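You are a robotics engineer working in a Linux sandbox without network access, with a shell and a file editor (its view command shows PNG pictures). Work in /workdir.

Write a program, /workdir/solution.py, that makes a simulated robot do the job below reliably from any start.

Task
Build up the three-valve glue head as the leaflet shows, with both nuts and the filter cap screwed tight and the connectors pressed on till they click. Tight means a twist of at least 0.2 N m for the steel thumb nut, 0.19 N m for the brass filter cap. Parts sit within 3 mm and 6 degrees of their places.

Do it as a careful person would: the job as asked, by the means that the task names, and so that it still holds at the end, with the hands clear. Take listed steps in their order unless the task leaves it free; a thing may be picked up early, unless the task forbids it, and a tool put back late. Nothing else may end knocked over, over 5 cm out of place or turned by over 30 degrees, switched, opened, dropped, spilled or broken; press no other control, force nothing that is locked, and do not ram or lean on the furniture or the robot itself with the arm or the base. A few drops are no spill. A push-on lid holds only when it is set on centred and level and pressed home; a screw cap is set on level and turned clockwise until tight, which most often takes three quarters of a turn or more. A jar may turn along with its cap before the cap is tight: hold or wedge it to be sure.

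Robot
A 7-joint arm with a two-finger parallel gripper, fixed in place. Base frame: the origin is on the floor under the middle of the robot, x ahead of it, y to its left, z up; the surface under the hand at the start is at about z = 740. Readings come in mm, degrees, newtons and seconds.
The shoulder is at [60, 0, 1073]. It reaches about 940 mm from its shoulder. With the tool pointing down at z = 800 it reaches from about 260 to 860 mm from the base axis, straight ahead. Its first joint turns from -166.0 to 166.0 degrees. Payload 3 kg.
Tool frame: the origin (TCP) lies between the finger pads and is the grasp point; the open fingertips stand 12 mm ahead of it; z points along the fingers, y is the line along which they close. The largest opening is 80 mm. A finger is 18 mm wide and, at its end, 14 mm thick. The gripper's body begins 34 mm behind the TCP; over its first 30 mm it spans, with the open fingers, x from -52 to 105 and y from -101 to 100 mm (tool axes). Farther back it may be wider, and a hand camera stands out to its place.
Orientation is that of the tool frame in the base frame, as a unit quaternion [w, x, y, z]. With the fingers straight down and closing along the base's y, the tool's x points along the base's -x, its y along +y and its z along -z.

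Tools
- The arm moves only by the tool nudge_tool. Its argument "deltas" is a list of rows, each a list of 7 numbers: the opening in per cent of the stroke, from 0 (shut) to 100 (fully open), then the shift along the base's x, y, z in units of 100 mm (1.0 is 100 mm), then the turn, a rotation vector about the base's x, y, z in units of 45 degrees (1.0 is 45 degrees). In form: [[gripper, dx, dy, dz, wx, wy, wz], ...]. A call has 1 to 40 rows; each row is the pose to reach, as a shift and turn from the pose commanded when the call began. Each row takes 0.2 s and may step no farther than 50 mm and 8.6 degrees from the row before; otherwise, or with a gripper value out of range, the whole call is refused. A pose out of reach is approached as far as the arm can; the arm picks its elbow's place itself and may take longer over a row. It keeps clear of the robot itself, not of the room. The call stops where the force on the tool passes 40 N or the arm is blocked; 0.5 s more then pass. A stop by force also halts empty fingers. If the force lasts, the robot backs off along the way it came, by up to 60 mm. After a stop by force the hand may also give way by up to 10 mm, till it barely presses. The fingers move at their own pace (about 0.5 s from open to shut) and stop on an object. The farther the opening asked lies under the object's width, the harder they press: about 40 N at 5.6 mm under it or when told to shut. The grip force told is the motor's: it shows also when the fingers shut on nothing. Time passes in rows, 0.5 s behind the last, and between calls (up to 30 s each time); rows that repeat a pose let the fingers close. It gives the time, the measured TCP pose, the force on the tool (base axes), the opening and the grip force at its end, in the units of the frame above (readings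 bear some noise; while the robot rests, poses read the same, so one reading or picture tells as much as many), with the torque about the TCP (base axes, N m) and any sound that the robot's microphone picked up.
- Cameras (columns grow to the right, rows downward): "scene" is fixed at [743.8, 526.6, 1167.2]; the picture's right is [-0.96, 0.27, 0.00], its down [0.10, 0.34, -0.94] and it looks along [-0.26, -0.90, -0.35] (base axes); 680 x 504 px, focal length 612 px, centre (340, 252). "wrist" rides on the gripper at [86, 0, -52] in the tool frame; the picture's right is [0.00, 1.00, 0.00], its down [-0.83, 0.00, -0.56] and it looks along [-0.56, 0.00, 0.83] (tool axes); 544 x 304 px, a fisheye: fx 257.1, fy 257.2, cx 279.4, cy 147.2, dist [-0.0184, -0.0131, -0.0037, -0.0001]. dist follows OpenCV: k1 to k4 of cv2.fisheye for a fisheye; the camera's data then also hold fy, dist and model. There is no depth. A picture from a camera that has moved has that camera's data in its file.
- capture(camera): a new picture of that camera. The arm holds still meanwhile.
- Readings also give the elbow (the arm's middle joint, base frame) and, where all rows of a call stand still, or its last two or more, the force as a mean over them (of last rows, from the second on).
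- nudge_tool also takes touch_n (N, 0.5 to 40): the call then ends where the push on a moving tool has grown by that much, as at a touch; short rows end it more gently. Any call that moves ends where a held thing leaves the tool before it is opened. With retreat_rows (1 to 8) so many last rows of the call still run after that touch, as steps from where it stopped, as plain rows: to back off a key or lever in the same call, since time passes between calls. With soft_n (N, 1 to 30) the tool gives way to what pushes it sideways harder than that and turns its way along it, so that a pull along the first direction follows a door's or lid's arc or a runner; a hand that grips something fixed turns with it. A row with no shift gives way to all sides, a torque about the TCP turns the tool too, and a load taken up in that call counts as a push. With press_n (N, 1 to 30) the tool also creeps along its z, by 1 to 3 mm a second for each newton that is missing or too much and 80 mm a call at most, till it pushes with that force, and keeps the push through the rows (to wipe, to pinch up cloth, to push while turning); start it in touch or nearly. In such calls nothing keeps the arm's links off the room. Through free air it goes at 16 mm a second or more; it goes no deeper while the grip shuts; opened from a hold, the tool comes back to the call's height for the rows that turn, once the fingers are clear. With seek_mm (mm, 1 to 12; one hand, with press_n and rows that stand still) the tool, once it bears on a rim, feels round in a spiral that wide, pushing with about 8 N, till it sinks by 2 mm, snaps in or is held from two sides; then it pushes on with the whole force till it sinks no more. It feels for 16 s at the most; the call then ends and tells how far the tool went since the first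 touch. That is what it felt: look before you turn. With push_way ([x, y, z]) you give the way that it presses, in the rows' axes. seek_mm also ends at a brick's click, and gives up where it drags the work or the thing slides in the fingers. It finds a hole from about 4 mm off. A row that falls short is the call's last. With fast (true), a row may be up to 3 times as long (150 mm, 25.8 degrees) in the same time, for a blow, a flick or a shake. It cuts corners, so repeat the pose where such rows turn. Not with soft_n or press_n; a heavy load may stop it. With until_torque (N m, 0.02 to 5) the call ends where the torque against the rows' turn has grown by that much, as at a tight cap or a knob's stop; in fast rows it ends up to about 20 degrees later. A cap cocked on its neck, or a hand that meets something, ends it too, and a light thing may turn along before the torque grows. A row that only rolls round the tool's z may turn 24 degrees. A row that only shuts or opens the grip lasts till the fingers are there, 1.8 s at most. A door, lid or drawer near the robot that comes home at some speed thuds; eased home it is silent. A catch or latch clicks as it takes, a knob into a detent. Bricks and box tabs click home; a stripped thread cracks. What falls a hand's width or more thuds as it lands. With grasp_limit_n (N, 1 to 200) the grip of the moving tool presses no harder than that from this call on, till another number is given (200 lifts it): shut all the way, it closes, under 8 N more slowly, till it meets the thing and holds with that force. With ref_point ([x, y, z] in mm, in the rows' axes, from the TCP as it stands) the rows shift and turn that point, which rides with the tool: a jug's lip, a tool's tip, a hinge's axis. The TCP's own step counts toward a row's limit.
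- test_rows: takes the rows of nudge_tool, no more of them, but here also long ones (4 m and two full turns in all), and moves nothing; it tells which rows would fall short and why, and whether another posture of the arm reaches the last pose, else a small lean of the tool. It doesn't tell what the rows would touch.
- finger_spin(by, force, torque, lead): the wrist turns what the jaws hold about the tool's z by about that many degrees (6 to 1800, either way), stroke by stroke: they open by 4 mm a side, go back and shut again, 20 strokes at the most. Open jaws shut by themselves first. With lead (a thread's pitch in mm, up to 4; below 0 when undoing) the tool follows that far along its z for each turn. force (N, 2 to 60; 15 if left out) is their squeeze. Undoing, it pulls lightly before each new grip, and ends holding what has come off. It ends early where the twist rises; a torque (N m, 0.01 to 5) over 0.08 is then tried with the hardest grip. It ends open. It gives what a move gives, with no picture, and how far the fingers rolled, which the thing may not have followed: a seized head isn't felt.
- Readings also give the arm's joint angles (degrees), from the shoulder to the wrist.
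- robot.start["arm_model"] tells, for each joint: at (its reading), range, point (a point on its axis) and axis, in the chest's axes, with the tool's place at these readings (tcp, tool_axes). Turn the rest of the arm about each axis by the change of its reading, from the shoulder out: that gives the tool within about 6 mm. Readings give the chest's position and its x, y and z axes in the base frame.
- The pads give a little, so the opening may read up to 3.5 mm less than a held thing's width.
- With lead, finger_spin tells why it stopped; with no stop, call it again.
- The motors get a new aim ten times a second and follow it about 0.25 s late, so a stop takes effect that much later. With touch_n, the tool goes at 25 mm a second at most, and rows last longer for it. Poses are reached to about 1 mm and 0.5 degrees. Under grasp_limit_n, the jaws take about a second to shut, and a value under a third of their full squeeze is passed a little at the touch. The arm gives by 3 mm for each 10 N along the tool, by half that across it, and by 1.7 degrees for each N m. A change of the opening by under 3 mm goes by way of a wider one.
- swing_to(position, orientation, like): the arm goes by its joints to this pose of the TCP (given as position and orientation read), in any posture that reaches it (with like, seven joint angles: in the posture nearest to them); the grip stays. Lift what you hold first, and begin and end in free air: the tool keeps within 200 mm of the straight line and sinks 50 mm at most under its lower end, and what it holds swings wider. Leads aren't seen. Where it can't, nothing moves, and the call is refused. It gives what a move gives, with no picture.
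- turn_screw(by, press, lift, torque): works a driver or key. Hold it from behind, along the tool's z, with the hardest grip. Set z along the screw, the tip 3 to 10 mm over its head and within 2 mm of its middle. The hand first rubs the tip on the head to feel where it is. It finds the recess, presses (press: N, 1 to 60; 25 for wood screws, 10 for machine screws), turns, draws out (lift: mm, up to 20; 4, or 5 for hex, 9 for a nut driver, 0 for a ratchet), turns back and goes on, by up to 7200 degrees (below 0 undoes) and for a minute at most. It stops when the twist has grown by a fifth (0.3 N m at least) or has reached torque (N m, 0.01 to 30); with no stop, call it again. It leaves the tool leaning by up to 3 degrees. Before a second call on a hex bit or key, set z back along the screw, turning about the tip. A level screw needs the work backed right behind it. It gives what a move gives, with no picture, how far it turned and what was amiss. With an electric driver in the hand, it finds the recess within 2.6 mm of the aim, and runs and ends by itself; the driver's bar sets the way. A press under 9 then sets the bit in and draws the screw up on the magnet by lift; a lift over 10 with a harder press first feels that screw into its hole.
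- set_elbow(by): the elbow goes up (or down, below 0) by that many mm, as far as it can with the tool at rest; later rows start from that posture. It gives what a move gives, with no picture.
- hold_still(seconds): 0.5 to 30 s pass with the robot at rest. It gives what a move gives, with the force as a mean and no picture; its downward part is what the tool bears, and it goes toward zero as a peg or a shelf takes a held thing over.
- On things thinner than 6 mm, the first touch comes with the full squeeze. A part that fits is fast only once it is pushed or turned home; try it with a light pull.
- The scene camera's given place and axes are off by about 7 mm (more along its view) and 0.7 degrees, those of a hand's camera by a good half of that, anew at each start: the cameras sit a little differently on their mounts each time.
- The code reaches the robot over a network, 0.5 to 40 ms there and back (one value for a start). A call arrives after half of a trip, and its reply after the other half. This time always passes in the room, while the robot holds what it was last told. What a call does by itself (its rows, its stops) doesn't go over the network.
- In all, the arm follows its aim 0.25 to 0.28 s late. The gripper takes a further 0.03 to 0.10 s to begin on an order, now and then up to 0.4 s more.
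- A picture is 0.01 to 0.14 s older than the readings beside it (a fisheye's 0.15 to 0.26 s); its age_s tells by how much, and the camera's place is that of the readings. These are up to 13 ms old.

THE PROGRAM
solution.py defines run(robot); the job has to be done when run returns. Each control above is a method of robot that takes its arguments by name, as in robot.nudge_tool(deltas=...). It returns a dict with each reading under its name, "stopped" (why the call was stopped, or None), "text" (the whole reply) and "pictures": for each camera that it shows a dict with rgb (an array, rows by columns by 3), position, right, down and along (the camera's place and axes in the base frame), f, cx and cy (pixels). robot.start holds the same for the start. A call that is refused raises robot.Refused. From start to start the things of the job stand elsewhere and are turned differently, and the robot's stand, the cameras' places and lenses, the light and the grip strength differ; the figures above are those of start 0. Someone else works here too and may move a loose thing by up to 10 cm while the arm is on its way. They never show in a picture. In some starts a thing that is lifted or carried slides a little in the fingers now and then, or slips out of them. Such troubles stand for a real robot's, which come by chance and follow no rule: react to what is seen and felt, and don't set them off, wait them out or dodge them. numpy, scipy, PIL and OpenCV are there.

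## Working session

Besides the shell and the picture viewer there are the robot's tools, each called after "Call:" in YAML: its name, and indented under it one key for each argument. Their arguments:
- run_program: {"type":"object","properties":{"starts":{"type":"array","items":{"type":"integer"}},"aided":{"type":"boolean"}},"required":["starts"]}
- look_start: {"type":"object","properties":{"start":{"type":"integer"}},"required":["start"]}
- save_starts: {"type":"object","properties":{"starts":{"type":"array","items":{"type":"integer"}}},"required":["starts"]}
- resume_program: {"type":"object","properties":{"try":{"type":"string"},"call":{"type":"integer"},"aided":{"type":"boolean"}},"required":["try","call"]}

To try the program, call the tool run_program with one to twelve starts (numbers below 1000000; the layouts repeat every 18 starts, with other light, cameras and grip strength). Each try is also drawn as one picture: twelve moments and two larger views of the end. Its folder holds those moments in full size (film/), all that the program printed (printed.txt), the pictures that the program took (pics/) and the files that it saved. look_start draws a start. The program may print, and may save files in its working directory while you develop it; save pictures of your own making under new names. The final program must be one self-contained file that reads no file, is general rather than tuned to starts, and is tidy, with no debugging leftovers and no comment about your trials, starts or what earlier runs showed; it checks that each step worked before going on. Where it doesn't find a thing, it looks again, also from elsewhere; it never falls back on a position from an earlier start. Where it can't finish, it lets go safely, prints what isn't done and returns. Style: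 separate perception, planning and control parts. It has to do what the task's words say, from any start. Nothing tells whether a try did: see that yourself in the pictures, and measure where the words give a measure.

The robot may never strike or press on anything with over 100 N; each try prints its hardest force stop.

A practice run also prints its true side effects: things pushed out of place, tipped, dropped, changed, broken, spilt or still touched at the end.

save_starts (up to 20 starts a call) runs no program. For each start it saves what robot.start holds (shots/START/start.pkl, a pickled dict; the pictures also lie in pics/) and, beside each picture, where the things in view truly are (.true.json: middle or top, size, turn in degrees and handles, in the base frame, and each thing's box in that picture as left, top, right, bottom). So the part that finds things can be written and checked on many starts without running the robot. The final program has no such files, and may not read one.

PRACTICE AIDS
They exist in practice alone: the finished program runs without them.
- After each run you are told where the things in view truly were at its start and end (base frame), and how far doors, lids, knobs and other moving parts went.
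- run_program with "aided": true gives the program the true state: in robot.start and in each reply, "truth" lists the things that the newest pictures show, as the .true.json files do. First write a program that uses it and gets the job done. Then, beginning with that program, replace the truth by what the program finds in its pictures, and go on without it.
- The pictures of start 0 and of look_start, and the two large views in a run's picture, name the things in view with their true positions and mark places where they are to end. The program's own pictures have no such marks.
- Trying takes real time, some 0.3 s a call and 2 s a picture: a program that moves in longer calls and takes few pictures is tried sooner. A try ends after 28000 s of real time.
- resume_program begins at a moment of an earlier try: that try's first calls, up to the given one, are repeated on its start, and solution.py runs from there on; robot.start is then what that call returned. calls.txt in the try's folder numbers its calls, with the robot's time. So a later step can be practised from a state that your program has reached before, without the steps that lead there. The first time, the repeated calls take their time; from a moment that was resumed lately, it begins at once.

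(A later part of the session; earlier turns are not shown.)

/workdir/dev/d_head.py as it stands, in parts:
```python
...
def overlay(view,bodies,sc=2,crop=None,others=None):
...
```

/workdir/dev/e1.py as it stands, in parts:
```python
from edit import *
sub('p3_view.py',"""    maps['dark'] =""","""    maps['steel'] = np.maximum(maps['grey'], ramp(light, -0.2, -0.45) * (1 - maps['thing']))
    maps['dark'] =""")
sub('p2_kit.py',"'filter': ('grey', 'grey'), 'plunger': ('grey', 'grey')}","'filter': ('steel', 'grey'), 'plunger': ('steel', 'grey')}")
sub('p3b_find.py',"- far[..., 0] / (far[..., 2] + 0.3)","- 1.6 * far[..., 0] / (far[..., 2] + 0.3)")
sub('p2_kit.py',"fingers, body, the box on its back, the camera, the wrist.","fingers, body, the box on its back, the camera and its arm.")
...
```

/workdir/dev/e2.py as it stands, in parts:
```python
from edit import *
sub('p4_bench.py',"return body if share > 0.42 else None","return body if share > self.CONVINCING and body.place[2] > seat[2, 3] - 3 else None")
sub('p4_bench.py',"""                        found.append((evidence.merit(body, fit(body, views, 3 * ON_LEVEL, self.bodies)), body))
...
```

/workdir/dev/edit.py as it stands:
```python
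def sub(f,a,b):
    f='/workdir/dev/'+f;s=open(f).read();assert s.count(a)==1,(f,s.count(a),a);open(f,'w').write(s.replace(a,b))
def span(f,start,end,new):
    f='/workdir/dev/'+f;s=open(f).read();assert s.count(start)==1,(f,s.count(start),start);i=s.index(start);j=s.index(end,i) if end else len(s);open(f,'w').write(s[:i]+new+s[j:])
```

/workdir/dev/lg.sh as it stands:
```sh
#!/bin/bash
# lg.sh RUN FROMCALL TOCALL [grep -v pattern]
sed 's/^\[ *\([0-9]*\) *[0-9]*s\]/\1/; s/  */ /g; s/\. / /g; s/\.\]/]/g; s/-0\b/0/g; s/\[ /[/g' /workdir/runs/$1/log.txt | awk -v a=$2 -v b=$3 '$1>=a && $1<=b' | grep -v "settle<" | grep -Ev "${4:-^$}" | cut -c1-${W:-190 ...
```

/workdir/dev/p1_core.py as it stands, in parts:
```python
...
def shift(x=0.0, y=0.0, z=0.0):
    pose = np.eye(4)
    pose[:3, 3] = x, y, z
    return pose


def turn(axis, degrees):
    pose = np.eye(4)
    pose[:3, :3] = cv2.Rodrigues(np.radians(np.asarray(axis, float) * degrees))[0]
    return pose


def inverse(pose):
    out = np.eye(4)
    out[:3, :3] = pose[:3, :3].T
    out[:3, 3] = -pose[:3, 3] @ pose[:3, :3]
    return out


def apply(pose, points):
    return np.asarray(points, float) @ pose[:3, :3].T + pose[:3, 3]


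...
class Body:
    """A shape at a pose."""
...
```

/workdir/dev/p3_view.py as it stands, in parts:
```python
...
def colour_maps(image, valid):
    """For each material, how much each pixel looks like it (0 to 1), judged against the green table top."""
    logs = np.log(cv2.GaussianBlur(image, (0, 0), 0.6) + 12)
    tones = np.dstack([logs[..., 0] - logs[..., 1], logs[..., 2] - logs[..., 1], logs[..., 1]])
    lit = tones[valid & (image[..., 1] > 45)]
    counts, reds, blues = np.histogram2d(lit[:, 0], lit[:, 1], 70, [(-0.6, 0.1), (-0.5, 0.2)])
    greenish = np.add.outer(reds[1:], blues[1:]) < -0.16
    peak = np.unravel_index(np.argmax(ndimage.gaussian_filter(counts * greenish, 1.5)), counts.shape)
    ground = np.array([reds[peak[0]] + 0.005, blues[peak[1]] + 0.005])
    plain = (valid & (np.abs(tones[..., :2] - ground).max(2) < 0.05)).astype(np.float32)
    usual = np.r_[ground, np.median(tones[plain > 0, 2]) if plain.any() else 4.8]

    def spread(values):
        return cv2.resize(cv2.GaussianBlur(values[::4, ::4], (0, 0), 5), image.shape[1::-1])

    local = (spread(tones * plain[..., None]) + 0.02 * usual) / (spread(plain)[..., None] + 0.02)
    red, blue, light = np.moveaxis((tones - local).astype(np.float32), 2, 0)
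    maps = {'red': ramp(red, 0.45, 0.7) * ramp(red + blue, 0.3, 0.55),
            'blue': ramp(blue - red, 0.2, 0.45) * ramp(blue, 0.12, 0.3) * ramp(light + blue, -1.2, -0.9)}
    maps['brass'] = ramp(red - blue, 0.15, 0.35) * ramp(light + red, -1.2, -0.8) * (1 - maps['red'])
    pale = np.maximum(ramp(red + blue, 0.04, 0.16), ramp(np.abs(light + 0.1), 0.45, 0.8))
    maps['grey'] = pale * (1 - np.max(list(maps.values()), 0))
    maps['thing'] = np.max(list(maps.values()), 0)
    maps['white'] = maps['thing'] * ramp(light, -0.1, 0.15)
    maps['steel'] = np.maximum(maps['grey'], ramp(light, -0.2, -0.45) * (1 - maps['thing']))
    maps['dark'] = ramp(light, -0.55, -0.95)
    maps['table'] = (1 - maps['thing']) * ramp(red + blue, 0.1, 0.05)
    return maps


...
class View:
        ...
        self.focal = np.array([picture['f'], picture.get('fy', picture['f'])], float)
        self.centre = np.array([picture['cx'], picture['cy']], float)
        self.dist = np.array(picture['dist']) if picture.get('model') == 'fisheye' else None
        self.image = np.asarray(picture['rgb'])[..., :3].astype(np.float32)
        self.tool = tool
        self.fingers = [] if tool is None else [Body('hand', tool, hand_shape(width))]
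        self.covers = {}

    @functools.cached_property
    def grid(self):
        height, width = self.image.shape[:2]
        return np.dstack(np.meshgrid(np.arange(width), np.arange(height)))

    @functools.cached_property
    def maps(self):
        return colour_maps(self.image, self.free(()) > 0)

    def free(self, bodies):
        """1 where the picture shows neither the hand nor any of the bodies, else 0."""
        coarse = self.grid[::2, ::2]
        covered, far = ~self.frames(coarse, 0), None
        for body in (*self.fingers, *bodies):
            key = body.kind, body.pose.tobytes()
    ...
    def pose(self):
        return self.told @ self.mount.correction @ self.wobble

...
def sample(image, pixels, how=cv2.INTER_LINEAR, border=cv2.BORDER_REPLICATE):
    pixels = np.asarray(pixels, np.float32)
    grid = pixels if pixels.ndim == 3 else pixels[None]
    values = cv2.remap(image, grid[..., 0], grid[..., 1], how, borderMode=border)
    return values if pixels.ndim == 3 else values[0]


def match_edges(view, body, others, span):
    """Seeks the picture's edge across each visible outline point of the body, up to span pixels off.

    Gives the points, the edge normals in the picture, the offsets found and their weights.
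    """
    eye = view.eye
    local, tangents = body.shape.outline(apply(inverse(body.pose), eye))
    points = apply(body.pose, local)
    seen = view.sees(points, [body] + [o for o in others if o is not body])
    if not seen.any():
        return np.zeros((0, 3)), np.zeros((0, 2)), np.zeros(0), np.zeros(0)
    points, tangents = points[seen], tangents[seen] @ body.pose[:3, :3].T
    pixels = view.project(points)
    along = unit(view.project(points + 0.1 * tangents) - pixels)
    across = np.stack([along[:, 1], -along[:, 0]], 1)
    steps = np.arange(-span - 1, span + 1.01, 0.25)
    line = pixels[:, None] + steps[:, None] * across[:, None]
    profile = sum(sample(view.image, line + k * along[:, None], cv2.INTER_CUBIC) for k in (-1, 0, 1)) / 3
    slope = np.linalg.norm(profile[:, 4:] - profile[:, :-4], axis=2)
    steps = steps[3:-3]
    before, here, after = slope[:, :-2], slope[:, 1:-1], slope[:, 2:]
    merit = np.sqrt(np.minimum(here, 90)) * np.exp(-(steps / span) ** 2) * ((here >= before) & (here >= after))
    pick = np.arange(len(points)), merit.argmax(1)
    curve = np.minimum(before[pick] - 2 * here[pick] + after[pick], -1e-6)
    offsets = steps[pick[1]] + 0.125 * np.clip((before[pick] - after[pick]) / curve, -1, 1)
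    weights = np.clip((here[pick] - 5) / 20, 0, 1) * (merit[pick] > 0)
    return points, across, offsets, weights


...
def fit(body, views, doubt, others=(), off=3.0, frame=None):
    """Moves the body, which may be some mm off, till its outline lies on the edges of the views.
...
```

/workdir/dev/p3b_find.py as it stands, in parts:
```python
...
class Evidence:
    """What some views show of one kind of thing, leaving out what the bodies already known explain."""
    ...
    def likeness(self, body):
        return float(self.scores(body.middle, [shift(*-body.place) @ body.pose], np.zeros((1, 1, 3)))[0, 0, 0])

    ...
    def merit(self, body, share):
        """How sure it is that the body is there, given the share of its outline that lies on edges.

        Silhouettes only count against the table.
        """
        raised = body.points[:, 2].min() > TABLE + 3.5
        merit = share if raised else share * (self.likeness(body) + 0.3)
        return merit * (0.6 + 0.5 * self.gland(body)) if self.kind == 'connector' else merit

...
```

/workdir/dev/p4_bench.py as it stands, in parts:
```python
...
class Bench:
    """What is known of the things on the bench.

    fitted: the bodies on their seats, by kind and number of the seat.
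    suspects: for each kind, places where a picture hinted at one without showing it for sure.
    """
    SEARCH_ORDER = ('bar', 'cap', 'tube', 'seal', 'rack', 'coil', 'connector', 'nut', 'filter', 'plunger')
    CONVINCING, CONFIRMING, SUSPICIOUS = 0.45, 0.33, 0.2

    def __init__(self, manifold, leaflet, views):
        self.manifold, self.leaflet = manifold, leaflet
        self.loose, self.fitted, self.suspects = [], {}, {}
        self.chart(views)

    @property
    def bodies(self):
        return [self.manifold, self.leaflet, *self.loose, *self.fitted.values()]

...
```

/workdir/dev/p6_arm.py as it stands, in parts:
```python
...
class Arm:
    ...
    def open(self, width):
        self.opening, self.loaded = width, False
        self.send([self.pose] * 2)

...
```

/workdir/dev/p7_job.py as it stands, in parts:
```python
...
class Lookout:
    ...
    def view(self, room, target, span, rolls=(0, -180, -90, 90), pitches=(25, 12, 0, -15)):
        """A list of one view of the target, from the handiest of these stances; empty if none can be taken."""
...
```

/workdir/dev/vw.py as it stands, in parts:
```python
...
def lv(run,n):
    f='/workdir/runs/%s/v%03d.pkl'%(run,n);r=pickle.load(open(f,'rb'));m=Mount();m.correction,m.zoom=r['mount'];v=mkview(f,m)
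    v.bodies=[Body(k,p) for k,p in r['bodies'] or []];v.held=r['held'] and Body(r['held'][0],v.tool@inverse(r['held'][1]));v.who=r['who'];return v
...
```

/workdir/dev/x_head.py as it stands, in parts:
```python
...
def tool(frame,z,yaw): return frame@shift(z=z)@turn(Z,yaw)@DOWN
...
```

Call:
run_program:
  starts: [21,24,26,1,2,4,5,7]
  aided: true

```text
start 21: the program ran to its end; ended at 1409 s after 948 calls; force stops 0; side effects: none; picture: runs/027_start21/film.png
truly, at the start (base frame, mm): small blue seal middle [236.0, 649.0, 744.0], turned 38.0 degrees; plunger needle middle [306.0, 813.0, 769.0], turned -62.0 degrees; core tube middle [408.0, 812.0, 766.0], turned -66.0 degrees; black valve coil middle [591.0, 173.0, 757.0], turned -130.0 degrees; small blue seal middle [180.0, 762.0, 744.0], turned -70.0 degrees; plunger needle middle [327.0, 773.0, 769.0], turned -62.0 degrees; core tube middle [508.0, 748.0, 766.0], turned -157.0 degrees; black valve coil middle [843.0, 404.0, 757.0], turned -110.0 degrees; small blue seal middle [41.0, 706.0, 744.0], turned 78.0 degrees; plunger needle middle [348.0, 733.0, 769.0], turned -62.0 degrees; core tube middle [520.0, 572.0, 766.0], turned 172.0 degrees; black valve coil middle [768.0, 275.0, 757.0], turned 141.0 degrees; red clamp bar middle [545.0, 622.0, 745.0], turned -44.0 degrees; short filter screen middle [267.0, 685.0, 763.0], turned 150.0 degrees; grey connector middle [290.0, 517.0, 752.0], turned -108.0 degrees; grey connector middle [457.0, 410.0, 752.0], turned -9.0 degrees
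truly, at the end (base frame, mm): black valve coil middle [354.0, 605.0, 827.0], turned -45.0 degrees; black valve coil middle [445.0, 513.0, 827.0], turned -45.0 degrees; small blue seal middle [363.0, 613.0, 800.0], turned 70.0 degrees; core tube middle [363.0, 613.0, 829.0], turned -173.0 degrees; black valve coil middle [399.0, 558.0, 827.0], turned -46.0 degrees; red clamp bar middle [409.0, 567.0, 849.0], turned -45.0 degrees; grey connector middle [429.0, 497.0, 832.0], turned -45.0 degrees; grey connector middle [337.0, 588.0, 832.0], turned -44.0 degrees; grey connector middle [383.0, 542.0, 832.0], turned -46.0 degrees; steel thumb nut middle [386.0, 590.0, 861.0], turned -60.0 degrees; steel thumb nut middle [432.0, 544.0, 861.0], turned 95.0 degrees; brass filter cap middle [502.0, 474.0, 817.0], turned 46.0 degrees; leaflet middle [677.0, 780.0, 873.0], turned -43.0 degrees; needle holder middle [327.0, 773.0, 754.0], turned -62.0 degrees
seal 1: the fingers closed to 0.0 mm
seal 2: it has slid in the fingers
seal 2: it has slid in the fingers
valve coil 2: the part slipped out of the fingers
connector 3: it is no longer where it was
The glue head is built up.

start 24: the program ran to its end; ended at 1329 s after 922 calls; force stops 0; side effects: none; picture: runs/027_start24/film.png
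truly, at the start (base frame, mm): small blue seal middle [477.0, 323.0, 744.0], turned -19.0 degrees; plunger needle middle [737.0, 389.0, 769.0], turned -99.0 degrees; core tube middle [424.0, 55.0, 766.0], turned 25.0 degrees; black valve coil middle [467.0, -380.0, 757.0], turned 128.0 degrees; small blue seal middle [439.0, 135.0, 744.0], turned -52.0 degrees; plunger needle middle [729.0, 345.0, 769.0], turned -99.0 degrees; core tube middle [642.0, 249.0, 766.0], turned 162.0 degrees; black valve coil middle [693.0, -237.0, 757.0], turned 0.0 degrees; small blue seal middle [595.0, 357.0, 744.0], turned -38.0 degrees; plunger needle middle [722.0, 301.0, 769.0], turned -99.0 degrees; core tube middle [792.0, 299.0, 766.0], turned -110.0 degrees; black valve coil middle [553.0, -124.0, 757.0], turned -85.0 degrees; red clamp bar middle [742.0, 135.0, 745.0], turned -86.0 degrees; short filter screen middle [490.0, 97.0, 763.0], turned -155.0 degrees; grey connector middle [708.0, -39.0, 752.0], turned 104.0 degrees; grey connector middle [464.0, -150.0, 752.0], turned -51.0 degrees
truly, at the end (base frame, mm): small blue seal middle [591.0, 177.0, 800.0], turned -29.0 degrees; black valve coil middle [578.0, 177.0, 827.0], turned -91.0 degrees; black valve coil middle [577.0, 112.0, 827.0], turned -90.0 degrees; core tube middle [590.0, 47.0, 829.0], turned -105.0 degrees; black valve coil middle [576.0, 46.0, 827.0], turned -90.0 degrees; red clamp bar middle [591.0, 111.0, 849.0], turned -90.0 degrees; grey connector middle [553.0, 47.0, 832.0], turned -91.0 degrees; grey connector middle [555.0, 177.0, 832.0], turned -90.0 degrees; grey connector middle [554.0, 112.0, 832.0], turned -90.0 degrees; steel thumb nut middle [590.0, 79.0, 861.0], turned -12.0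 degrees; steel thumb nut middle [590.0, 144.0, 861.0], turned 38.0 degrees; brass filter cap middle [590.0, -20.0, 817.0], turned -72.0 degrees; leaflet middle [917.0, -13.0, 873.0], turned -86.0 degrees
valve coil 1: the part slipped out of the fingers
thumb nut 1: the part slipped out of the fingers
connector 1: it has slid in the fingers
filter screen: it has slid in the fingers
The glue head is built up.

start 26: the program ran to its end; ended at 1216 s after 844 calls; force stops 0; side effects: none; picture: runs/027_start26/film.png
truly, at the start (base frame, mm): small blue seal middle [516.0, -94.0, 744.0], turned -5.0 degrees; plunger needle middle [644.0, 252.0, 769.0], turned -101.0 degrees; core tube middle [879.0, 229.0, 766.0], turned -170.0 degrees; black valve coil middle [488.0, -255.0, 757.0], turned 62.0 degrees; small blue seal middle [557.0, 155.0, 744.0], turned 113.0 degrees; plunger needle middle [636.0, 208.0, 769.0], turned -101.0 degrees; core tube middle [762.0, -10.0, 766.0], turned 33.0 degrees; black valve coil middle [774.0, -326.0, 757.0], turned -77.0 degrees; small blue seal middle [441.0, 236.0, 744.0], turned 116.0 degrees; plunger needle middle [627.0, 164.0, 769.0], turned -101.0 degrees; core tube middle [356.0, 47.0, 766.0], turned -2.0 degrees; black valve coil middle [572.0, -386.0, 757.0], turned 144.0 degrees; red clamp bar middle [722.0, 113.0, 745.0], turned -92.0 degrees; short filter screen middle [561.0, -280.0, 763.0], turned 25.0 degrees; grey connector middle [638.0, -416.0, 752.0], turned -63.0 degrees; grey connector middle [827.0, -390.0, 752.0], turned -92.0 degrees
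truly, at the end (base frame, mm): black valve coil middle [577.0, -39.0, 827.0], turned -91.0 degrees; black valve coil middle [577.0, -103.0, 827.0], turned -90.0 degrees; small blue seal middle [590.0, 27.0, 800.0], turned 102.0 degrees; black valve coil middle [577.0, 27.0, 827.0], turned -90.0 degrees; red clamp bar middle [589.0, -37.0, 849.0], turned -90.0 degrees; grey connector middle [554.0, 27.0, 832.0], turned -90.0 degrees; grey connector middle [554.0, -103.0, 832.0], turned -90.0 degrees; grey connector middle [553.0, -38.0, 832.0], turned -90.0 degrees; steel thumb nut middle [590.0, -6.0, 861.0], turned -13.0 degrees; steel thumb nut middle [590.0, -71.0, 861.0], turned -109.0 degrees; brass filter cap middle [590.0, -170.0, 817.0], turned -26.0 degrees; leaflet middle [912.0, -25.0, 873.0], turned -90.0 degrees
valve coil 1: it has slid in the fingers
The glue head is built up.

start 1: the program ran to its end; ended at 785 s after 524 calls; force stops 0; side effects: none; picture: runs/027_start1/film.png
truly, at the start (base frame, mm): small blue seal middle [437.0, 780.0, 744.0], turned -89.0 degrees; plunger needle middle [234.0, 684.0, 769.0], turned -58.0 degrees; core tube middle [131.0, 685.0, 766.0], turned 10.0 degrees; black valve coil middle [632.0, 245.0, 757.0], turned 62.0 degrees; small blue seal middle [290.0, 842.0, 744.0], turned -139.0 degrees; plunger needle middle [258.0, 646.0, 769.0], turned -58.0 degrees; core tube middle [545.0, 598.0, 766.0], turned -58.0 degrees; black valve coil middle [615.0, 483.0, 757.0], turned 1.0 degrees; small blue seal middle [360.0, 362.0, 744.0], turned 174.0 degrees; plunger needle middle [282.0, 608.0, 769.0], turned -58.0 degrees; core tube middle [406.0, 697.0, 766.0], turned 86.0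 degrees; black valve coil middle [545.0, 122.0, 757.0], turned -103.0 degrees; red clamp bar middle [453.0, 357.0, 745.0], turned 135.0 degrees; short filter screen middle [711.0, 384.0, 763.0], turned 9.0 degrees; grey connector middle [407.0, 272.0, 752.0], turned 72.0 degrees; grey connector middle [552.0, 446.0, 752.0], turned -178.0 degrees
truly, at the end (base frame, mm): core tube middle [398.0, 508.0, 829.0], turned -19.0 degrees; black valve coil middle [481.0, 407.0, 827.0], turned -45.0 degrees; core tube middle [445.0, 461.0, 829.0], turned -47.0 degrees; black valve coil middle [436.0, 452.0, 827.0], turned -45.0 degrees; small blue seal middle [398.0, 507.0, 800.0], turned -176.0 degrees; core tube middle [490.0, 416.0, 829.0], turned 66.0 degrees; black valve coil middle [389.0, 498.0, 827.0], turned -45.0 degrees; red clamp bar middle [454.0, 356.0, 745.0], turned 135.0 degrees; short filter screen middle [711.0, 384.0, 763.0], turned 9.0 degrees; grey connector middle [407.0, 272.0, 752.0], turned 72.0 degrees; grey connector middle [552.0, 446.0, 752.0], turned -178.0 degrees; grey connector middle [389.0, 186.0, 752.0], turned -149.0 degrees; steel thumb nut middle [494.0, 558.0, 747.0], turned -164.0 degrees; steel thumb nut middle [543.0, 528.0, 747.0], turned -97.0 degrees; brass filter cap middle [788.0, 362.0, 761.0], turned 146.0 degrees; leaflet middle [699.0, 636.0, 873.0], turned -45.0 degrees
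core tube 2: the fingers met something on their way down
clamp bar: the fingers met something on their way down
clamp bar: the fingers met something on their way down
clamp bar: the hand cannot get at it as it seems to lie
clamp bar: the fingers met something on their way down
clamp bar: the fingers met something on their way down
clamp bar: the hand cannot get at it as it seems to lie
clamp bar: the fingers met something on their way down
clamp bar: the fingers met something on their way down
clamp bar: the hand cannot get at it as it seems to lie
clamp bar: the fingers met something on their way down
clamp bar: the fingers met something on their way down
clamp bar: the hand cannot get at it as it seems to lie
Giving up: clamp bar could not be fitted.
Not fitted: clamp bar, thumb nut 1, thumb nut 2, connector 1, connector 2, connector 3, filter screen, filter cap.

start 2: the program ran to its end; ended at 1373 s after 959 calls; force stops 0; side effects: none; picture: runs/027_start2/film.png
truly, at the start (base frame, mm): small blue seal middle [729.0, 417.0, 744.0], turned -8.0 degrees; plunger needle middle [637.0, 403.0, 769.0], turned -120.0 degrees; core tube middle [458.0, 211.0, 766.0], turned -20.0 degrees; black valve coil middle [412.0, -105.0, 757.0], turned 156.0 degrees; small blue seal middle [477.0, 441.0, 744.0], turned -133.0 degrees; plunger needle middle [614.0, 364.0, 769.0], turned -120.0 degrees; core tube middle [661.0, 480.0, 766.0], turned 26.0 degrees; black valve coil middle [511.0, -22.0, 757.0], turned -40.0 degrees; small blue seal middle [738.0, 285.0, 744.0], turned 162.0 degrees; plunger needle middle [591.0, 325.0, 769.0], turned -120.0 degrees; core tube middle [733.0, 359.0, 766.0], turned 43.0 degrees; black valve coil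 middle [734.0, -277.0, 757.0], turned 44.0 degrees; red clamp bar middle [724.0, 157.0, 745.0], turned -33.0 degrees; short filter screen middle [742.0, -116.0, 763.0], turned -98.0 degrees; grey connector middle [468.0, 111.0, 752.0], turned -164.0 degrees; grey connector middle [795.0, -185.0, 752.0], turned 7.0 degrees
truly, at the end (base frame, mm): black valve coil middle [577.0, 176.0, 827.0], turned -91.0 degrees; core tube middle [590.0, 177.0, 829.0], turned 5.0 degrees; black valve coil middle [577.0, 47.0, 827.0], turned -90.0 degrees; small blue seal middle [589.0, 177.0, 800.0], turned 172.0 degrees; black valve coil middle [577.0, 112.0, 827.0], turned -91.0 degrees; red clamp bar middle [589.0, 112.0, 849.0], turned -91.0 degrees; grey connector middle [554.0, 47.0, 832.0], turned -90.0 degrees; grey connector middle [553.0, 112.0, 832.0], turned -91.0 degrees; grey connector middle [554.0, 176.0, 832.0], turned -90.0 degrees; steel thumb nut middle [590.0, 80.0, 861.0], turned -154.0 degrees; steel thumb nut middle [590.0, 145.0, 861.0], turned 143.0 degrees; brass filter cap middle [590.0, -20.0, 817.0], turned -160.0 degrees; leaflet middle [926.0, 72.0, 873.0], turned -92.0 degrees
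seal 2: it is no longer where it was
valve coil 3: it stands otherwise than it seemed from afar
thumb nut 2: it is no longer where it was
thumb nut 2: it is no longer where it was
The glue head is built up.

start 4: the program ran to its end; ended at 1522 s after 1092 calls; force stops 0; side effects: none; picture: runs/027_start4/film.png
truly, at the start (base frame, mm): small blue seal middle [640.0, 128.0, 744.0], turned 25.0 degrees; plunger needle middle [706.0, 356.0, 769.0], turned -91.0 degrees; core tube middle [588.0, 464.0, 766.0], turned 175.0 degrees; black valve coil middle [557.0, -370.0, 757.0], turned -42.0 degrees; small blue seal middle [400.0, 224.0, 744.0], turned 98.0 degrees; plunger needle middle [706.0, 311.0, 769.0], turned -91.0 degrees; core tube middle [510.0, 173.0, 766.0], turned -68.0 degrees; black valve coil middle [573.0, -202.0, 757.0], turned 91.0 degrees; small blue seal middle [633.0, 275.0, 744.0], turned 116.0 degrees; plunger needle middle [705.0, 266.0, 769.0], turned -91.0 degrees; core tube middle [449.0, 412.0, 766.0], turned -62.0 degrees; black valve coil middle [419.0, 0.0, 757.0], turned -81.0 degrees; red clamp bar middle [721.0, 93.0, 745.0], turned -119.0 degrees; short filter screen middle [618.0, -110.0, 763.0], turned -167.0 degrees; grey connector middle [751.0, -161.0, 752.0], turned -145.0 degrees; grey connector middle [788.0, -319.0, 752.0], turned 89.0 degrees
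truly, at the end (base frame, mm): core tube middle [591.0, 177.0, 829.0], turned 151.0 degrees; black valve coil middle [576.0, 47.0, 827.0], turned -90.0 degrees; small blue seal middle [590.0, 177.0, 800.0], turned 83.0 degrees; core tube middle [590.0, 47.0, 829.0], turned -48.0 degrees; black valve coil middle [578.0, 113.0, 827.0], turned -90.0 degrees; black valve coil middle [578.0, 177.0, 827.0], turned -90.0 degrees; red clamp bar middle [591.0, 111.0, 849.0], turned -90.0 degrees; grey connector middle [555.0, 177.0, 832.0], turned -91.0 degrees; grey connector middle [555.0, 113.0, 832.0], turned -90.0 degrees; grey connector middle [553.0, 47.0, 832.0], turned -91.0 degrees; steel thumb nut middle [590.0, 79.0, 861.0], turned -6.0 degrees; steel thumb nut middle [590.0, 144.0, 861.0], turned -100.0 degrees; brass filter cap middle [590.0, -20.0, 817.0], turned -79.0 degrees; leaflet middle [918.0, 95.0, 873.0], turned -93.0 degrees; needle holder middle [706.0, 311.0, 754.0], turned -91.0 degrees
seal 3: it is no longer where it was
seal 3: it is no longer where it was
seal 3: it is no longer where it was
seal 3: it is no longer where it was
seal 3: it is no longer where it was
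seal 3: it is no longer where it was
seal 3: it is no longer where it was
seal 3: it is no longer where it was
seal 3: it is no longer where it was
seal 3: it is no longer where it was
The glue head is built up.

start 5: the program ran to its end; ended at 815 s after 563 calls; force stops 0; side effects: none; picture: runs/027_start5/film.png
truly, at the start (base frame, mm): small blue seal middle [716.0, 348.0, 744.0], turned -144.0 degrees; plunger needle middle [551.0, 320.0, 769.0], turned -127.0 degrees; core tube middle [490.0, 155.0, 766.0], turned -81.0 degrees; black valve coil middle [674.0, -131.0, 757.0], turned -28.0 degrees; small blue seal middle [491.0, -12.0, 744.0], turned 91.0 degrees; plunger needle middle [523.0, 285.0, 769.0], turned -127.0 degrees; core tube middle [723.0, 476.0, 766.0], turned -41.0 degrees; black valve coil middle [547.0, -196.0, 757.0], turned -31.0 degrees; small blue seal middle [727.0, -31.0, 744.0], turned 149.0 degrees; plunger needle middle [496.0, 249.0, 769.0], turned -127.0 degrees; core tube middle [512.0, 455.0, 766.0], turned -160.0 degrees; black valve coil middle [462.0, -101.0, 757.0], turned -85.0 degrees; red clamp bar middle [704.0, 208.0, 745.0], turned -34.0 degrees; short filter screen middle [758.0, -227.0, 763.0], turned 179.0 degrees; grey connector middle [676.0, -48.0, 752.0], turned -166.0 degrees; grey connector middle [429.0, 56.0, 752.0], turned 85.0 degrees
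truly, at the end (base frame, mm): small blue seal middle [589.0, 178.0, 800.0], turned -155.0 degrees; core tube middle [590.0, 112.0, 829.0], turned -86.0 degrees; black valve coil middle [577.0, 111.0, 827.0], turned -90.0 degrees; small blue seal middle [590.0, 47.0, 800.0], turned 6.0 degrees; core tube middle [590.0, 47.0, 829.0], turned -40.0 degrees; black valve coil middle [577.0, 47.0, 827.0], turned -90.0 degrees; small blue seal middle [590.0, 113.0, 800.0], turned 158.0 degrees; black valve coil middle [577.0, 178.0, 827.0], turned -89.0 degrees; red clamp bar middle [589.0, 112.0, 849.0], turned -90.0 degrees; short filter screen middle [758.0, -227.0, 763.0], turned 179.0 degrees; grey connector middle [676.0, -48.0, 752.0], turned -166.0 degrees; grey connector middle [429.0, 56.0, 752.0], turned 85.0 degrees; grey connector middle [824.0, -224.0, 752.0], turned 131.0 degrees; steel thumb nut middle [908.0, -60.0, 747.0], turned -146.0 degrees; steel thumb nut middle [590.0, 145.0, 861.0], turned -52.0 degrees; brass filter cap middle [570.0, -297.0, 761.0], turned -34.0 degrees
thumb nut 2: the hand cannot get at it as it seems to lie
thumb nut 2: the hand cannot get at it as it seems to lie
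thumb nut 2: the hand cannot get at it as it seems to lie
thumb nut 2: the hand cannot get at it as it seems to lie
thumb nut 2: the hand cannot get at it as it seems to lie
thumb nut 2: the hand cannot get at it as it seems to lie
thumb nut 2: the hand cannot get at it as it seems to lie
thumb nut 2: the hand cannot get at it as it seems to lie
thumb nut 2: the hand cannot get at it as it seems to lie
thumb nut 2: the hand cannot get at it as it seems to lie
thumb nut 2: the hand cannot get at it as it seems to lie
thumb nut 2: the hand cannot get at it as it seems to lie
Giving up: thumb nut 2 could not be fitted.
Not fitted: thumb nut 2, connector 1, connector 2, connector 3, filter screen, filter cap.

start 7: the program ran to its end; ended at 1532 s after 1075 calls; force stops 0; side effects: none; picture: runs/027_start7/film.png
truly, at the start (base frame, mm): small blue seal middle [503.0, 70.0, 744.0], turned 107.0 degrees; plunger needle middle [563.0, 399.0, 769.0], turned -67.0 degrees; core tube middle [765.0, 407.0, 766.0], turned -110.0 degrees; black valve coil middle [470.0, -88.0, 757.0], turned -121.0 degrees; small blue seal middle [704.0, 112.0, 744.0], turned -47.0 degrees; plunger needle middle [580.0, 357.0, 769.0], turned -67.0 degrees; core tube middle [417.0, 107.0, 766.0], turned -2.0 degrees; black valve coil middle [605.0, -371.0, 757.0], turned -57.0 degrees; small blue seal middle [488.0, 265.0, 744.0], turned 15.0 degrees; plunger needle middle [598.0, 316.0, 769.0], turned -67.0 degrees; core tube middle [604.0, 496.0, 766.0], turned 147.0 degrees; black valve coil middle [723.0, -25.0, 757.0], turned 162.0 degrees; red clamp bar middle [449.0, 5.0, 745.0], turned -10.0 degrees; short filter screen middle [653.0, 134.0, 763.0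], turned -171.0 degrees; grey connector middle [644.0, -115.0, 752.0], turned -91.0 degrees; grey connector middle [679.0, -256.0, 752.0], turned 133.0 degrees
truly, at the end (base frame, mm): core tube middle [590.0, 47.0, 829.0], turned -89.0 degrees; black valve coil middle [577.0, 177.0, 827.0], turned -90.0 degrees; small blue seal middle [590.0, 112.0, 800.0], turned -143.0 degrees; black valve coil middle [577.0, 47.0, 827.0], turned -90.0 degrees; small blue seal middle [590.0, 177.0, 800.0], turned 0.0 degrees; core tube middle [590.0, 177.0, 829.0], turned 122.0 degrees; black valve coil middle [577.0, 111.0, 827.0], turned -89.0 degrees; red clamp bar middle [590.0, 113.0, 849.0], turned -89.0 degrees; short filter screen middle [653.0, 134.0, 763.0], turned -171.0 degrees; grey connector middle [554.0, 177.0, 832.0], turned -90.0 degrees; grey connector middle [554.0, 111.0, 832.0], turned -89.0 degrees; grey connector middle [554.0, 47.0, 832.0], turned -91.0 degrees; steel thumb nut middle [590.0, 80.0, 861.0], turned 14.0 degrees; steel thumb nut middle [590.0, 145.0, 861.0], turned 155.0 degrees; brass filter cap middle [607.0, -277.0, 761.0], turned -74.0 degrees; leaflet middle [875.0, 73.0, 873.0], turned -90.0 degrees
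valve coil 2: the part slipped out of the fingers
valve coil 3: it has slid in the fingers
thumb nut 1: the part slipped out of the fingers
connector 2: it is no longer where it was
connector 3: it is no longer where it was
connector 3: it is no longer where it was
filter screen: it is no longer where it was
filter screen: it is no longer where it was
filter screen: it is no longer where it was
filter screen: it is no longer where it was
filter screen: it is no longer where it was
filter screen: it is no longer where it was
filter screen: it is no longer where it was
filter screen: it is no longer where it was
filter screen: it is no longer where it was
filter screen: it is no longer where it was
filter screen: it is no longer where it was
filter screen: it is no longer where it was
Giving up: filter screen could not be fitted.
Not fitted: filter screen, filter cap.
```

```bash
cd /workdir/dev; for s in 1; do ./lg.sh 027_start$s 0 2000 | grep -B4 "met something" | grep -E "PLAN|approach<|TROUBLE" | head -9;  ./lg.sh 027_start$s 0 2000 | grep "PLAN bar"; done; echo; ./lg.sh 027_start4 0 2000 | grep -B2 "no longer" | grep -v "TROUBLE\|^--" | head -6; ./lg.sh 027_start4 0 300 | grep -E "PLAN seal|confirm take seal" | tail -4; echo; ./lg.sh 027_start7 0 2000 | grep -B2 "no longer" | grep -v "TROUBLE\|^--"| head -12;  ./lg.sh 027_start7 0 2000 | grep "PLAN filter" | head -3; ./lg.sh 027_start2 0 2000 | grep -B2 "no longer\|otherwise" | grep -v "TROUBLE\|^--"; ./lg.sh 027_start5 0 2000 | grep "candidates nut" | head -2; grep -c set_elbow ../runs/027*/calls.txt; grep -h "leant\|UNREACH" ../runs/027*/log.txt | cut -c1-220 | head
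```

```text
232 approach<take n6 p[-26 169.1 38.9] q3 2 q7 -38 F[0 0 0] Tz 0.02 w 35.3 g 0 t 342 {'touch_n': 8} 
233 move<approach<take n3 p[-26.2 169.4 35.3] q3 2 q7 -38 F[0 0 0] Tz 0.03 w 35.3 g 0 t 344 {'touch_n': 8} stopped in row 3: force changed by as much as was asked
234 unload<approach<take n3 p[-26.4 169.4 35.7] q3 2 q7 -38 F[0 0 0] Tz 0.02 w 35.3 g 0 t 345 
234 TROUBLE tube 1 the fingers met something on their way down
357 approach<take n6 p[128.1 -101.8 25.3] q3 -9 q7 33 F[0 0 0] Tz 0.01 w 45.7 g 0 t 517 {'touch_n': 8} stopped in row 6: force changed by as much as was asked
358 unload<approach<take n3 p[127.9 -101.6 25.3] q3 -9 q7 33 F[0 -1 1] Tz 0.02 w 45.6 g 0 t 518 
358 TROUBLE bar 0 the fingers met something on their way down
375 approach<take n6 p[127.7 -102 24.8] q3 -6 q7 27 F[0 -1 2] Tz 0.03 w 45.4 g 0 t 549 {'touch_n': 8} stopped in row 6: force changed by as much as was asked
376 unload<approach<take n3 p[127.5 -101.9 24.9] q3 -6 q7 27 F[0 -1 1] Tz 0.01 w 45.7 g 0 t 550 
351 PLAN bar at [80 -68 5] tilt 0: roll 102 lean 35 op 46 c 194 -> roll -42 lean 35 op 93 c 223 TABLE
368 PLAN bar at [80 -67 5] tilt 0: roll 102 lean 45 op 46 c 201 -> roll -41 lean 45 op 93 c 229 TABLE
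396 PLAN bar at [80 -67 5] tilt 0: roll 102 lean 35 op 46 c 194 -> roll -41 lean 35 op 93 c 223 TABLE
413 PLAN bar at [80 -67 5] tilt 0: roll 102 lean 45 op 46 c 201 -> roll -41 lean 45 op 93 c 229 TABLE
441 PLAN bar at [81 -67 5] tilt 0: roll 102 lean 35 op 46 c 193 -> roll -41 lean 35 op 93 c 223 TABLE
458 PLAN bar at [81 -67 5] tilt 0: roll 102 lean 45 op 46 c 200 -> roll -41 lean 45 op 93 c 229 TABLE
486 PLAN bar at [81 -67 5] tilt 0: roll 102 lean 35 op 46 c 193 -> roll -41 lean 35 op 93 c 223 TABLE
503 PLAN bar at [81 -67 5] tilt 0: roll 101 lean 45 op 46 c 200 -> roll -41 lean 45 op 93 c 229 TABLE

101 view v023 take
101 confirm take seal [-16 50 4] False 0.26(0.34) truth-seen [0.5 0.1 0 ] tilt 0 dyaw 0
117 view v027 take
117 confirm take seal [-16 49 4] False 0.21(0.29) truth-seen [0.6 0.5 0 ] tilt 0 dyaw 0
132 view v031 take
132 confirm take seal [-16 50 4] False 0.28(0.40) truth-seen [0.5 0.3 0 ] tilt 0 dyaw 0
236 PLAN seal at [-16 50 4] tilt 0: roll 2 lean 20 op 42 c 19 -> roll 45 lean 20 op 34 c 13 seat
241 confirm take seal [-16 50 4] False 0.32(0.45) truth-seen [0.5 0.4 0 ] tilt 0 dyaw 0
251 PLAN seal at [-16 50 4] tilt 0: roll 2 lean 20 op 42 c 19 -> roll 45 lean 20 op 34 c 13 seat
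256 confirm take seal [-16 50 4] True 0.35(0.49) truth-seen [0.2 0.1 0 ] tilt 0 dyaw 0

816 view v082 take
816 confirm take connector [368 89 12] False 0.32(0.44) 0.19(0.34) 0.33(0.31) 0.22(0.34) truth-seen [0.6 0.4 0.3] tilt 0 dyaw 1
857 view v089 take
857 confirm take connector [286 116 12] False 0.33(0.40) 0.20(0.31) 0.26(0.28) 0.23(0.32) (no truth near)
871 view v093 take
871 confirm take connector [286 115 12] False 0.32(0.40) 0.21(0.33) 0.26(0.28) 0.24(0.32) (no truth near)
908 view v100 take
908 confirm take filter [-21 64 23] False 0.22(0.41) truth-seen [0.2 0.5 0.1] tilt 0 dyaw 0
923 view v104 take
923 confirm take filter [-22 63 23] False 0.22(0.41) truth-seen [0 0.3 0.1] tilt 0 dyaw 0
938 view v108 take
938 confirm take filter [-21 63 23] False 0.23(0.44) truth-seen [0.1 0.5 0.1] tilt 0 dyaw 0
903 PLAN filter at [-21 64 23] tilt 0: roll -162 lean 15 op 37 c 13 -> roll -157 lean 15 op 29 c 9 seat
918 PLAN filter at [-22 63 23] tilt 0: roll -162 lean 15 op 37 c 13 -> roll -157 lean 15 op 29 c 9 seat
933 PLAN filter at [-21 63 23] tilt 0: roll -162 lean 15 op 37 c 13 -> roll -157 lean 15 op 29 c 9 seat
75 view v020 take
75 confirm take seal [-328 -112 4] False 0.00(0.00) (no truth near)
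317 view v054 take
317 confirm take coil [113 -63 17] True 0.63(0.59) 0.41(0.44) 0.71(0.68) 0.36(0.42) truth-seen [-16.5 -20.2 0 ] tilt 0 dyaw 179
534 view v068 take
534 confirm take nut [76 76 8] False 0.30(0.54) 
549 view v072 take
549 confirm take nut [77 76 8] False 0.29(0.48) 
49 candidates nut [('0.69', array([230., 147., 8]), 0), ('0.49', array([173., 316., 8]), 0)]
491 candidates nut [('0.66', array([173., 318., 8]), 0), ('0.35', array([173., 317., 11]), 50), ('0.31', array([169., 323., 13]), 90), ('0.30', array([173., 313., 13]), 90)]
../runs/027_start1/calls.txt:2
../runs/027_start2/calls.txt:11
../runs/027_start21/calls.txt:5
../runs/027_start24/calls.txt:13
../runs/027_start26/calls.txt:9
../runs/027_start4/calls.txt:8
../runs/027_start5/calls.txt:7
../runs/027_start7/calls.txt:5
```

```bash
cd /workdir/dev; cat > t28.py <<'E'
__name__='x';exec(open('vw.py').read())
ims=[]
for a in sys.argv[1:]:
    run,n,kind=a.split(':');v=lv(run,int(n));B=[b for b in v.bodies if b.kind==kind];b=min(B,key=lambda b:np.linalg.norm(b.middle-v.tool[:3,3]))
    im=overlay(v,[b],2,(b.middle,55),v.bodies);w=np.uint8(255*np.dstack([v.maps[COLOURS[kind][0]]*v.free([o for o in v.bodies if o is not b]),v.maps[COLOURS[kind][1]],v.free([o for o in v.bodies if o is not b])*.3]))
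    v.image=np.float32(w);ims.append(np.vstack([im,overlay(v,[],2,(b.middle,55))]))
grid(ims,6)
E
python3 t28.py 027_start4:23:seal 027_start4:27:seal 027_start7:82:connector 027_start7:89:connector 027_start7:100:filter 027_start2:68:nut
```

```text
(no output)
```

View /workdir/view/m.png

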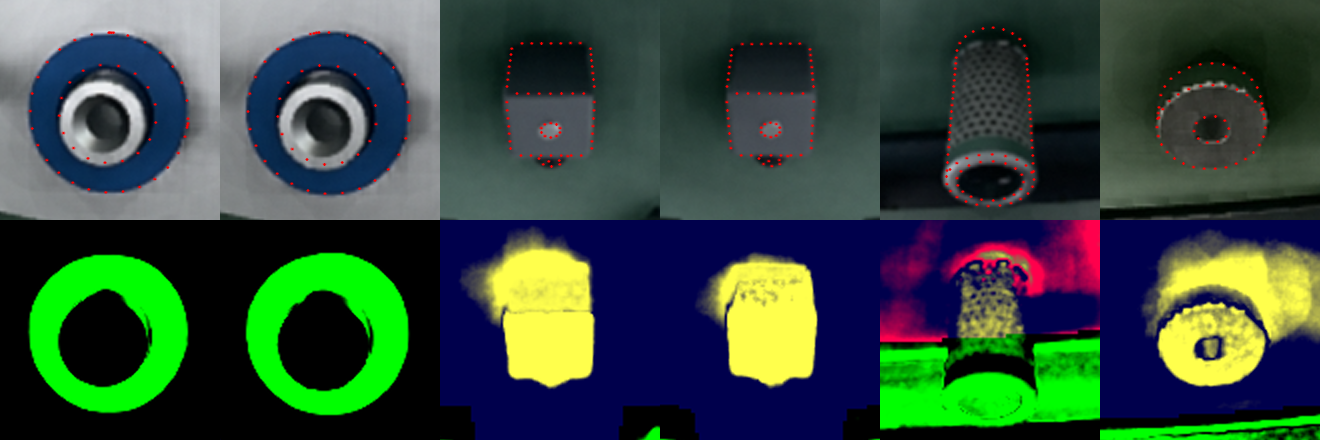

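```bash
cd /workdir/dev; cat > t29.py <<'E'
__name__='x';exec(open('vw.py').read())
import collections,re
res=collections.defaultdict(list);rng=np.random.default_rng(0)
for f in sorted(glob.glob('../runs/027_*/log.txt')):
    run=f.split('/')[2];L=open(f).read().split('\n');seen=set()
    for k,l in enumerate(L):
        if 'confirm take' in l and '0.00(0.00)' not in l:
            n=int(L[k-1].split('view v')[1][:3]);kind=l.split('confirm take ')[1].split()[0];pos=np.array(re.findall(r'-?\d+',l.split('confirm take ')[1].split(']')[0]),float)
            key=kind,tuple(np.round(pos/10))
            if key in seen or kind in('bar','tube','cap'): continue
            seen.add(key);v=lv(run,n);back=inverse(v.bodies[0].pose);b=min([b for b in v.bodies if b.kind==kind],key=lambda b:np.linalg.norm(apply(back,b.middle)-pos))
            others=[o for o in v.bodies if o is not b];ev=Evidence(kind,[v],others)
            def m(p):
                t=Body(kind,p);s=fit(t,[v],(2,2,0,0,0,4),others);return ev.merit(t,s),s,t
            p,s,t=m(b.pose);a=rng.uniform(0,6.3)
            res[kind].append((p,s,m(shift(12*np.cos(a),12*np.sin(a))@t.pose)[0],max(m(t.pose@turn(Z,y))[0] for y in (90,180,270))-p if kind in PERIODS else 0,run[9:],n))
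for k,r in res.items():
    r.sort();print(k,len(r),'low',['%.2f(%.2f)%s:%d'%(x[0],x[1],x[4],x[5]) for x in r[:4]],'med %.2f'%np.median([x[0] for x in r]),'neg',np.sort([x[2] for x in r])[::-1][:3],'alike',np.sort([x[3] for x in r])[::-1][:4])
E
python3 t29.py; cp p3_view.py bak/p3_view_027.py; cat > e3.py <<'E'
from edit import *
sub('p3_view.py',"""    plain = (valid & (np.abs(tones[..., :2] - ground).max(2) < 0.05)).astype(np.float32)
""","""    red, blue = np.moveaxis(tones[..., :2] - ground, 2, 0)
    plain = np.float32(valid & (np.abs(red - blue) < 0.1) & (np.abs(red + blue + 0.08) < 0.15))
""")
sub('p3_view.py','''    @functools.cached_property
    def maps(self):''','''    @functools.cached_property
    def gain(self):
        """What makes up for the fainter edges in the shade."""
        return np.clip(110 / (cv2.GaussianBlur(self.image.max(2), (0, 0), 6) + 10), 1, 2.5)

    @functools.cached_property
    def maps(self):''')
sub('p3_view.py',"profile[:, :-4], axis=2)\n","profile[:, :-4], axis=2) * sample(view.gain, pixels)[:, None]\n")
E
python3 e3.py; echo; python3 t29.py
```

```text
seal 29 low ['0.26(0.34)4:23', '0.58(0.51)7:27', '0.67(0.60)7:20', '0.69(0.62)21:33'] med 0.79 neg [0.06 0.05 0.04] alike [0 0 0 0]
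plunger 24 low ['0.68(0.68)21:42', '0.70(0.70)21:39', '0.74(0.74)7:34', '0.74(0.74)26:32'] med 0.78 neg [0.37 0.34 0.3 ] alike [0 0 0 0]
coil 33 low ['0.36(0.45)7:59', '0.41(0.43)7:55', '0.42(0.48)7:62', '0.43(0.44)21:57'] med 0.57 neg [0.18 0.12 0.12] alike [ 0.07  0.02 -0.   -0.03]
nut 16 low ['0.30(0.54)2:68', '0.47(0.59)4:99', '0.49(0.59)7:69', '0.53(0.66)2:65'] med 0.58 neg [0.1 0.1 0.1] alike [0 0 0 0]
connector 25 low ['0.32(0.44)7:82', '0.33(0.40)7:89', '0.33(0.28)21:94', '0.39(0.35)7:79'] med 0.53 neg [0.12 0.12 0.1 ] alike [ 0.01 -0.03 -0.07 -0.07]
filter 6 low ['0.22(0.41)7:100', '0.42(0.46)21:101', '0.53(0.56)2:96', '0.57(0.57)26:84'] med 0.55 neg [0.13 0.07 0.06] alike [0 0 0 0]

seal 29 low ['0.47(0.60)4:23', '0.72(0.65)21:21', '0.75(0.66)21:24', '0.75(0.65)7:27'] med 0.84 neg [0.09 0.06 0.06] alike [0 0 0 0]
plunger 24 low ['0.68(0.68)21:42', '0.70(0.70)21:39', '0.74(0.74)7:34', '0.74(0.74)26:32'] med 0.78 neg [0.37 0.34 0.3 ] alike [0 0 0 0]
coil 33 low ['0.37(0.48)24:62', '0.58(0.62)7:62', '0.62(0.66)21:61', '0.62(0.67)21:57'] med 0.71 neg [0.16 0.16 0.15] alike [ 0.04 -0.   -0.03 -0.04]
nut 16 low ['0.48(0.67)2:68', '0.61(0.73)21:77', '0.63(0.65)7:69', '0.63(0.77)4:96'] med 0.66 neg [0.11 0.1  0.09] alike [0 0 0 0]
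connector 25 low ['0.46(0.57)7:82', '0.48(0.57)21:90', '0.49(0.55)7:89', '0.54(0.59)2:89'] med 0.70 neg [0.15 0.14 0.14] alike [ 0.01 -0.11 -0.13 -0.16]
filter 6 low ['0.33(0.50)7:100', '0.44(0.48)21:101', '0.62(0.63)2:96', '0.67(0.63)26:84'] med 0.64 neg [0.14 0.11 0.09] alike [0 0 0 0]
```

```bash
cd /workdir/dev; python3 - <<'E'
from edit import *
sub('p4_bench.py',"0.45, 0.33, 0.2","0.45, 0.27, 0.2")
sub('p3b_find.py',"merit = share if raised else share * (self.likeness(body) + 0.3)","merit = share * (0.65 if raised else self.likeness(body) + 0.3)")
E
python3 t26.py 027_start2 027_start21 027_start7 027_start4 | awk '{printf "%s %s", $1,$2; n=0; for(i=3;i<=NF;i++){split($i,a,"/"); v[n++]=a[1]}; for(i=0;i<n;i++)for(j=i+1;j<n;j++) if(($2~/\+/ && v[j]<v[i])||($2~/-/ && v[j]>v[i])){t=v[i];v[i]=v[j];v[j]=t}; print " n="n, v[0],v[1],v[2]}'; ./lg.sh 027_start2 313 325 | grep -E "PLAN|confirm"; python3 t28.py 027_start2:54:coil 027_start24:62:coil 027_start21:94:connector; cp ../view/m.png ../view/a.png; n=$(grep "confirm take bar" -B1 ../runs/027_start1/log.txt | head -1 | sed 's/.*view v0*\([0-9]*\).*/\1/'); m=$(./lg.sh 027_start1 228 232 | grep view | sed 's/.*view v0*\([0-9]*\).*/\1/'); H=0 SC=1 C=2 python3 vw.py 027_start1 $n $m; python3 -c "
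import cv2,numpy as np
a=cv2.imread('/workdir/view/a.png')[:220,:1088];m=cv2.imread('/workdir/view/m.png');cv2.imwrite('/workdir/view/m.png',np.vstack([a,m]))"
```

```text
('bar', '+') n=4 0.75 0.82 0.84
('bar', '-') n=4 0.43 0.35 0.27
('cap', '+') n=3 0.69 0.76 0.79
('cap', '-') n=3 0.14 0.11 0.07
('coil', '+') n=12 0.70 0.71 0.72
('coil', '-') n=8 0.28 0.25 0.23
('connector', '+') n=12 0.60 0.63 0.65
('connector', '-') n=8 0.37 0.37 0.31
('filter', '+') n=3 0.56 0.68 0.70
('nut', '+') n=8 0.67 0.69 0.71
('nut', '-') n=8 0.44 0.38 0.37
('plunger', '+') n=12 0.55 0.56 0.59
('plunger', '-') n=8 0.61 0.52 0.44
('seal', '+') n=12 0.70 0.77 0.77
('seal', '-') n=8 0.17 0.15 0.15
('tube', '+') n=12 0.55 0.64 0.65
('tube', '-') n=8 0.34 0.27 0.27
317 confirm take coil [113 -63 17] True 0.63(0.59) 0.41(0.44) 0.71(0.68) 0.36(0.42) truth-seen [-16.5 -20.2 0 ] tilt 0 dyaw 179
318 PLAN coil at [113 -63 17] tilt 0: roll -52 lean 5 op 42 c 18 -> roll -52 lean 5 op 50 c 203 TABLE
322 confirm take coil [113 -63 17] True 0.71(0.69) 0.36(0.41) 0.65(0.60) 0.41(0.44) truth-seen [-16.5 -20.1 0 ] tilt 0 dyaw 179
```

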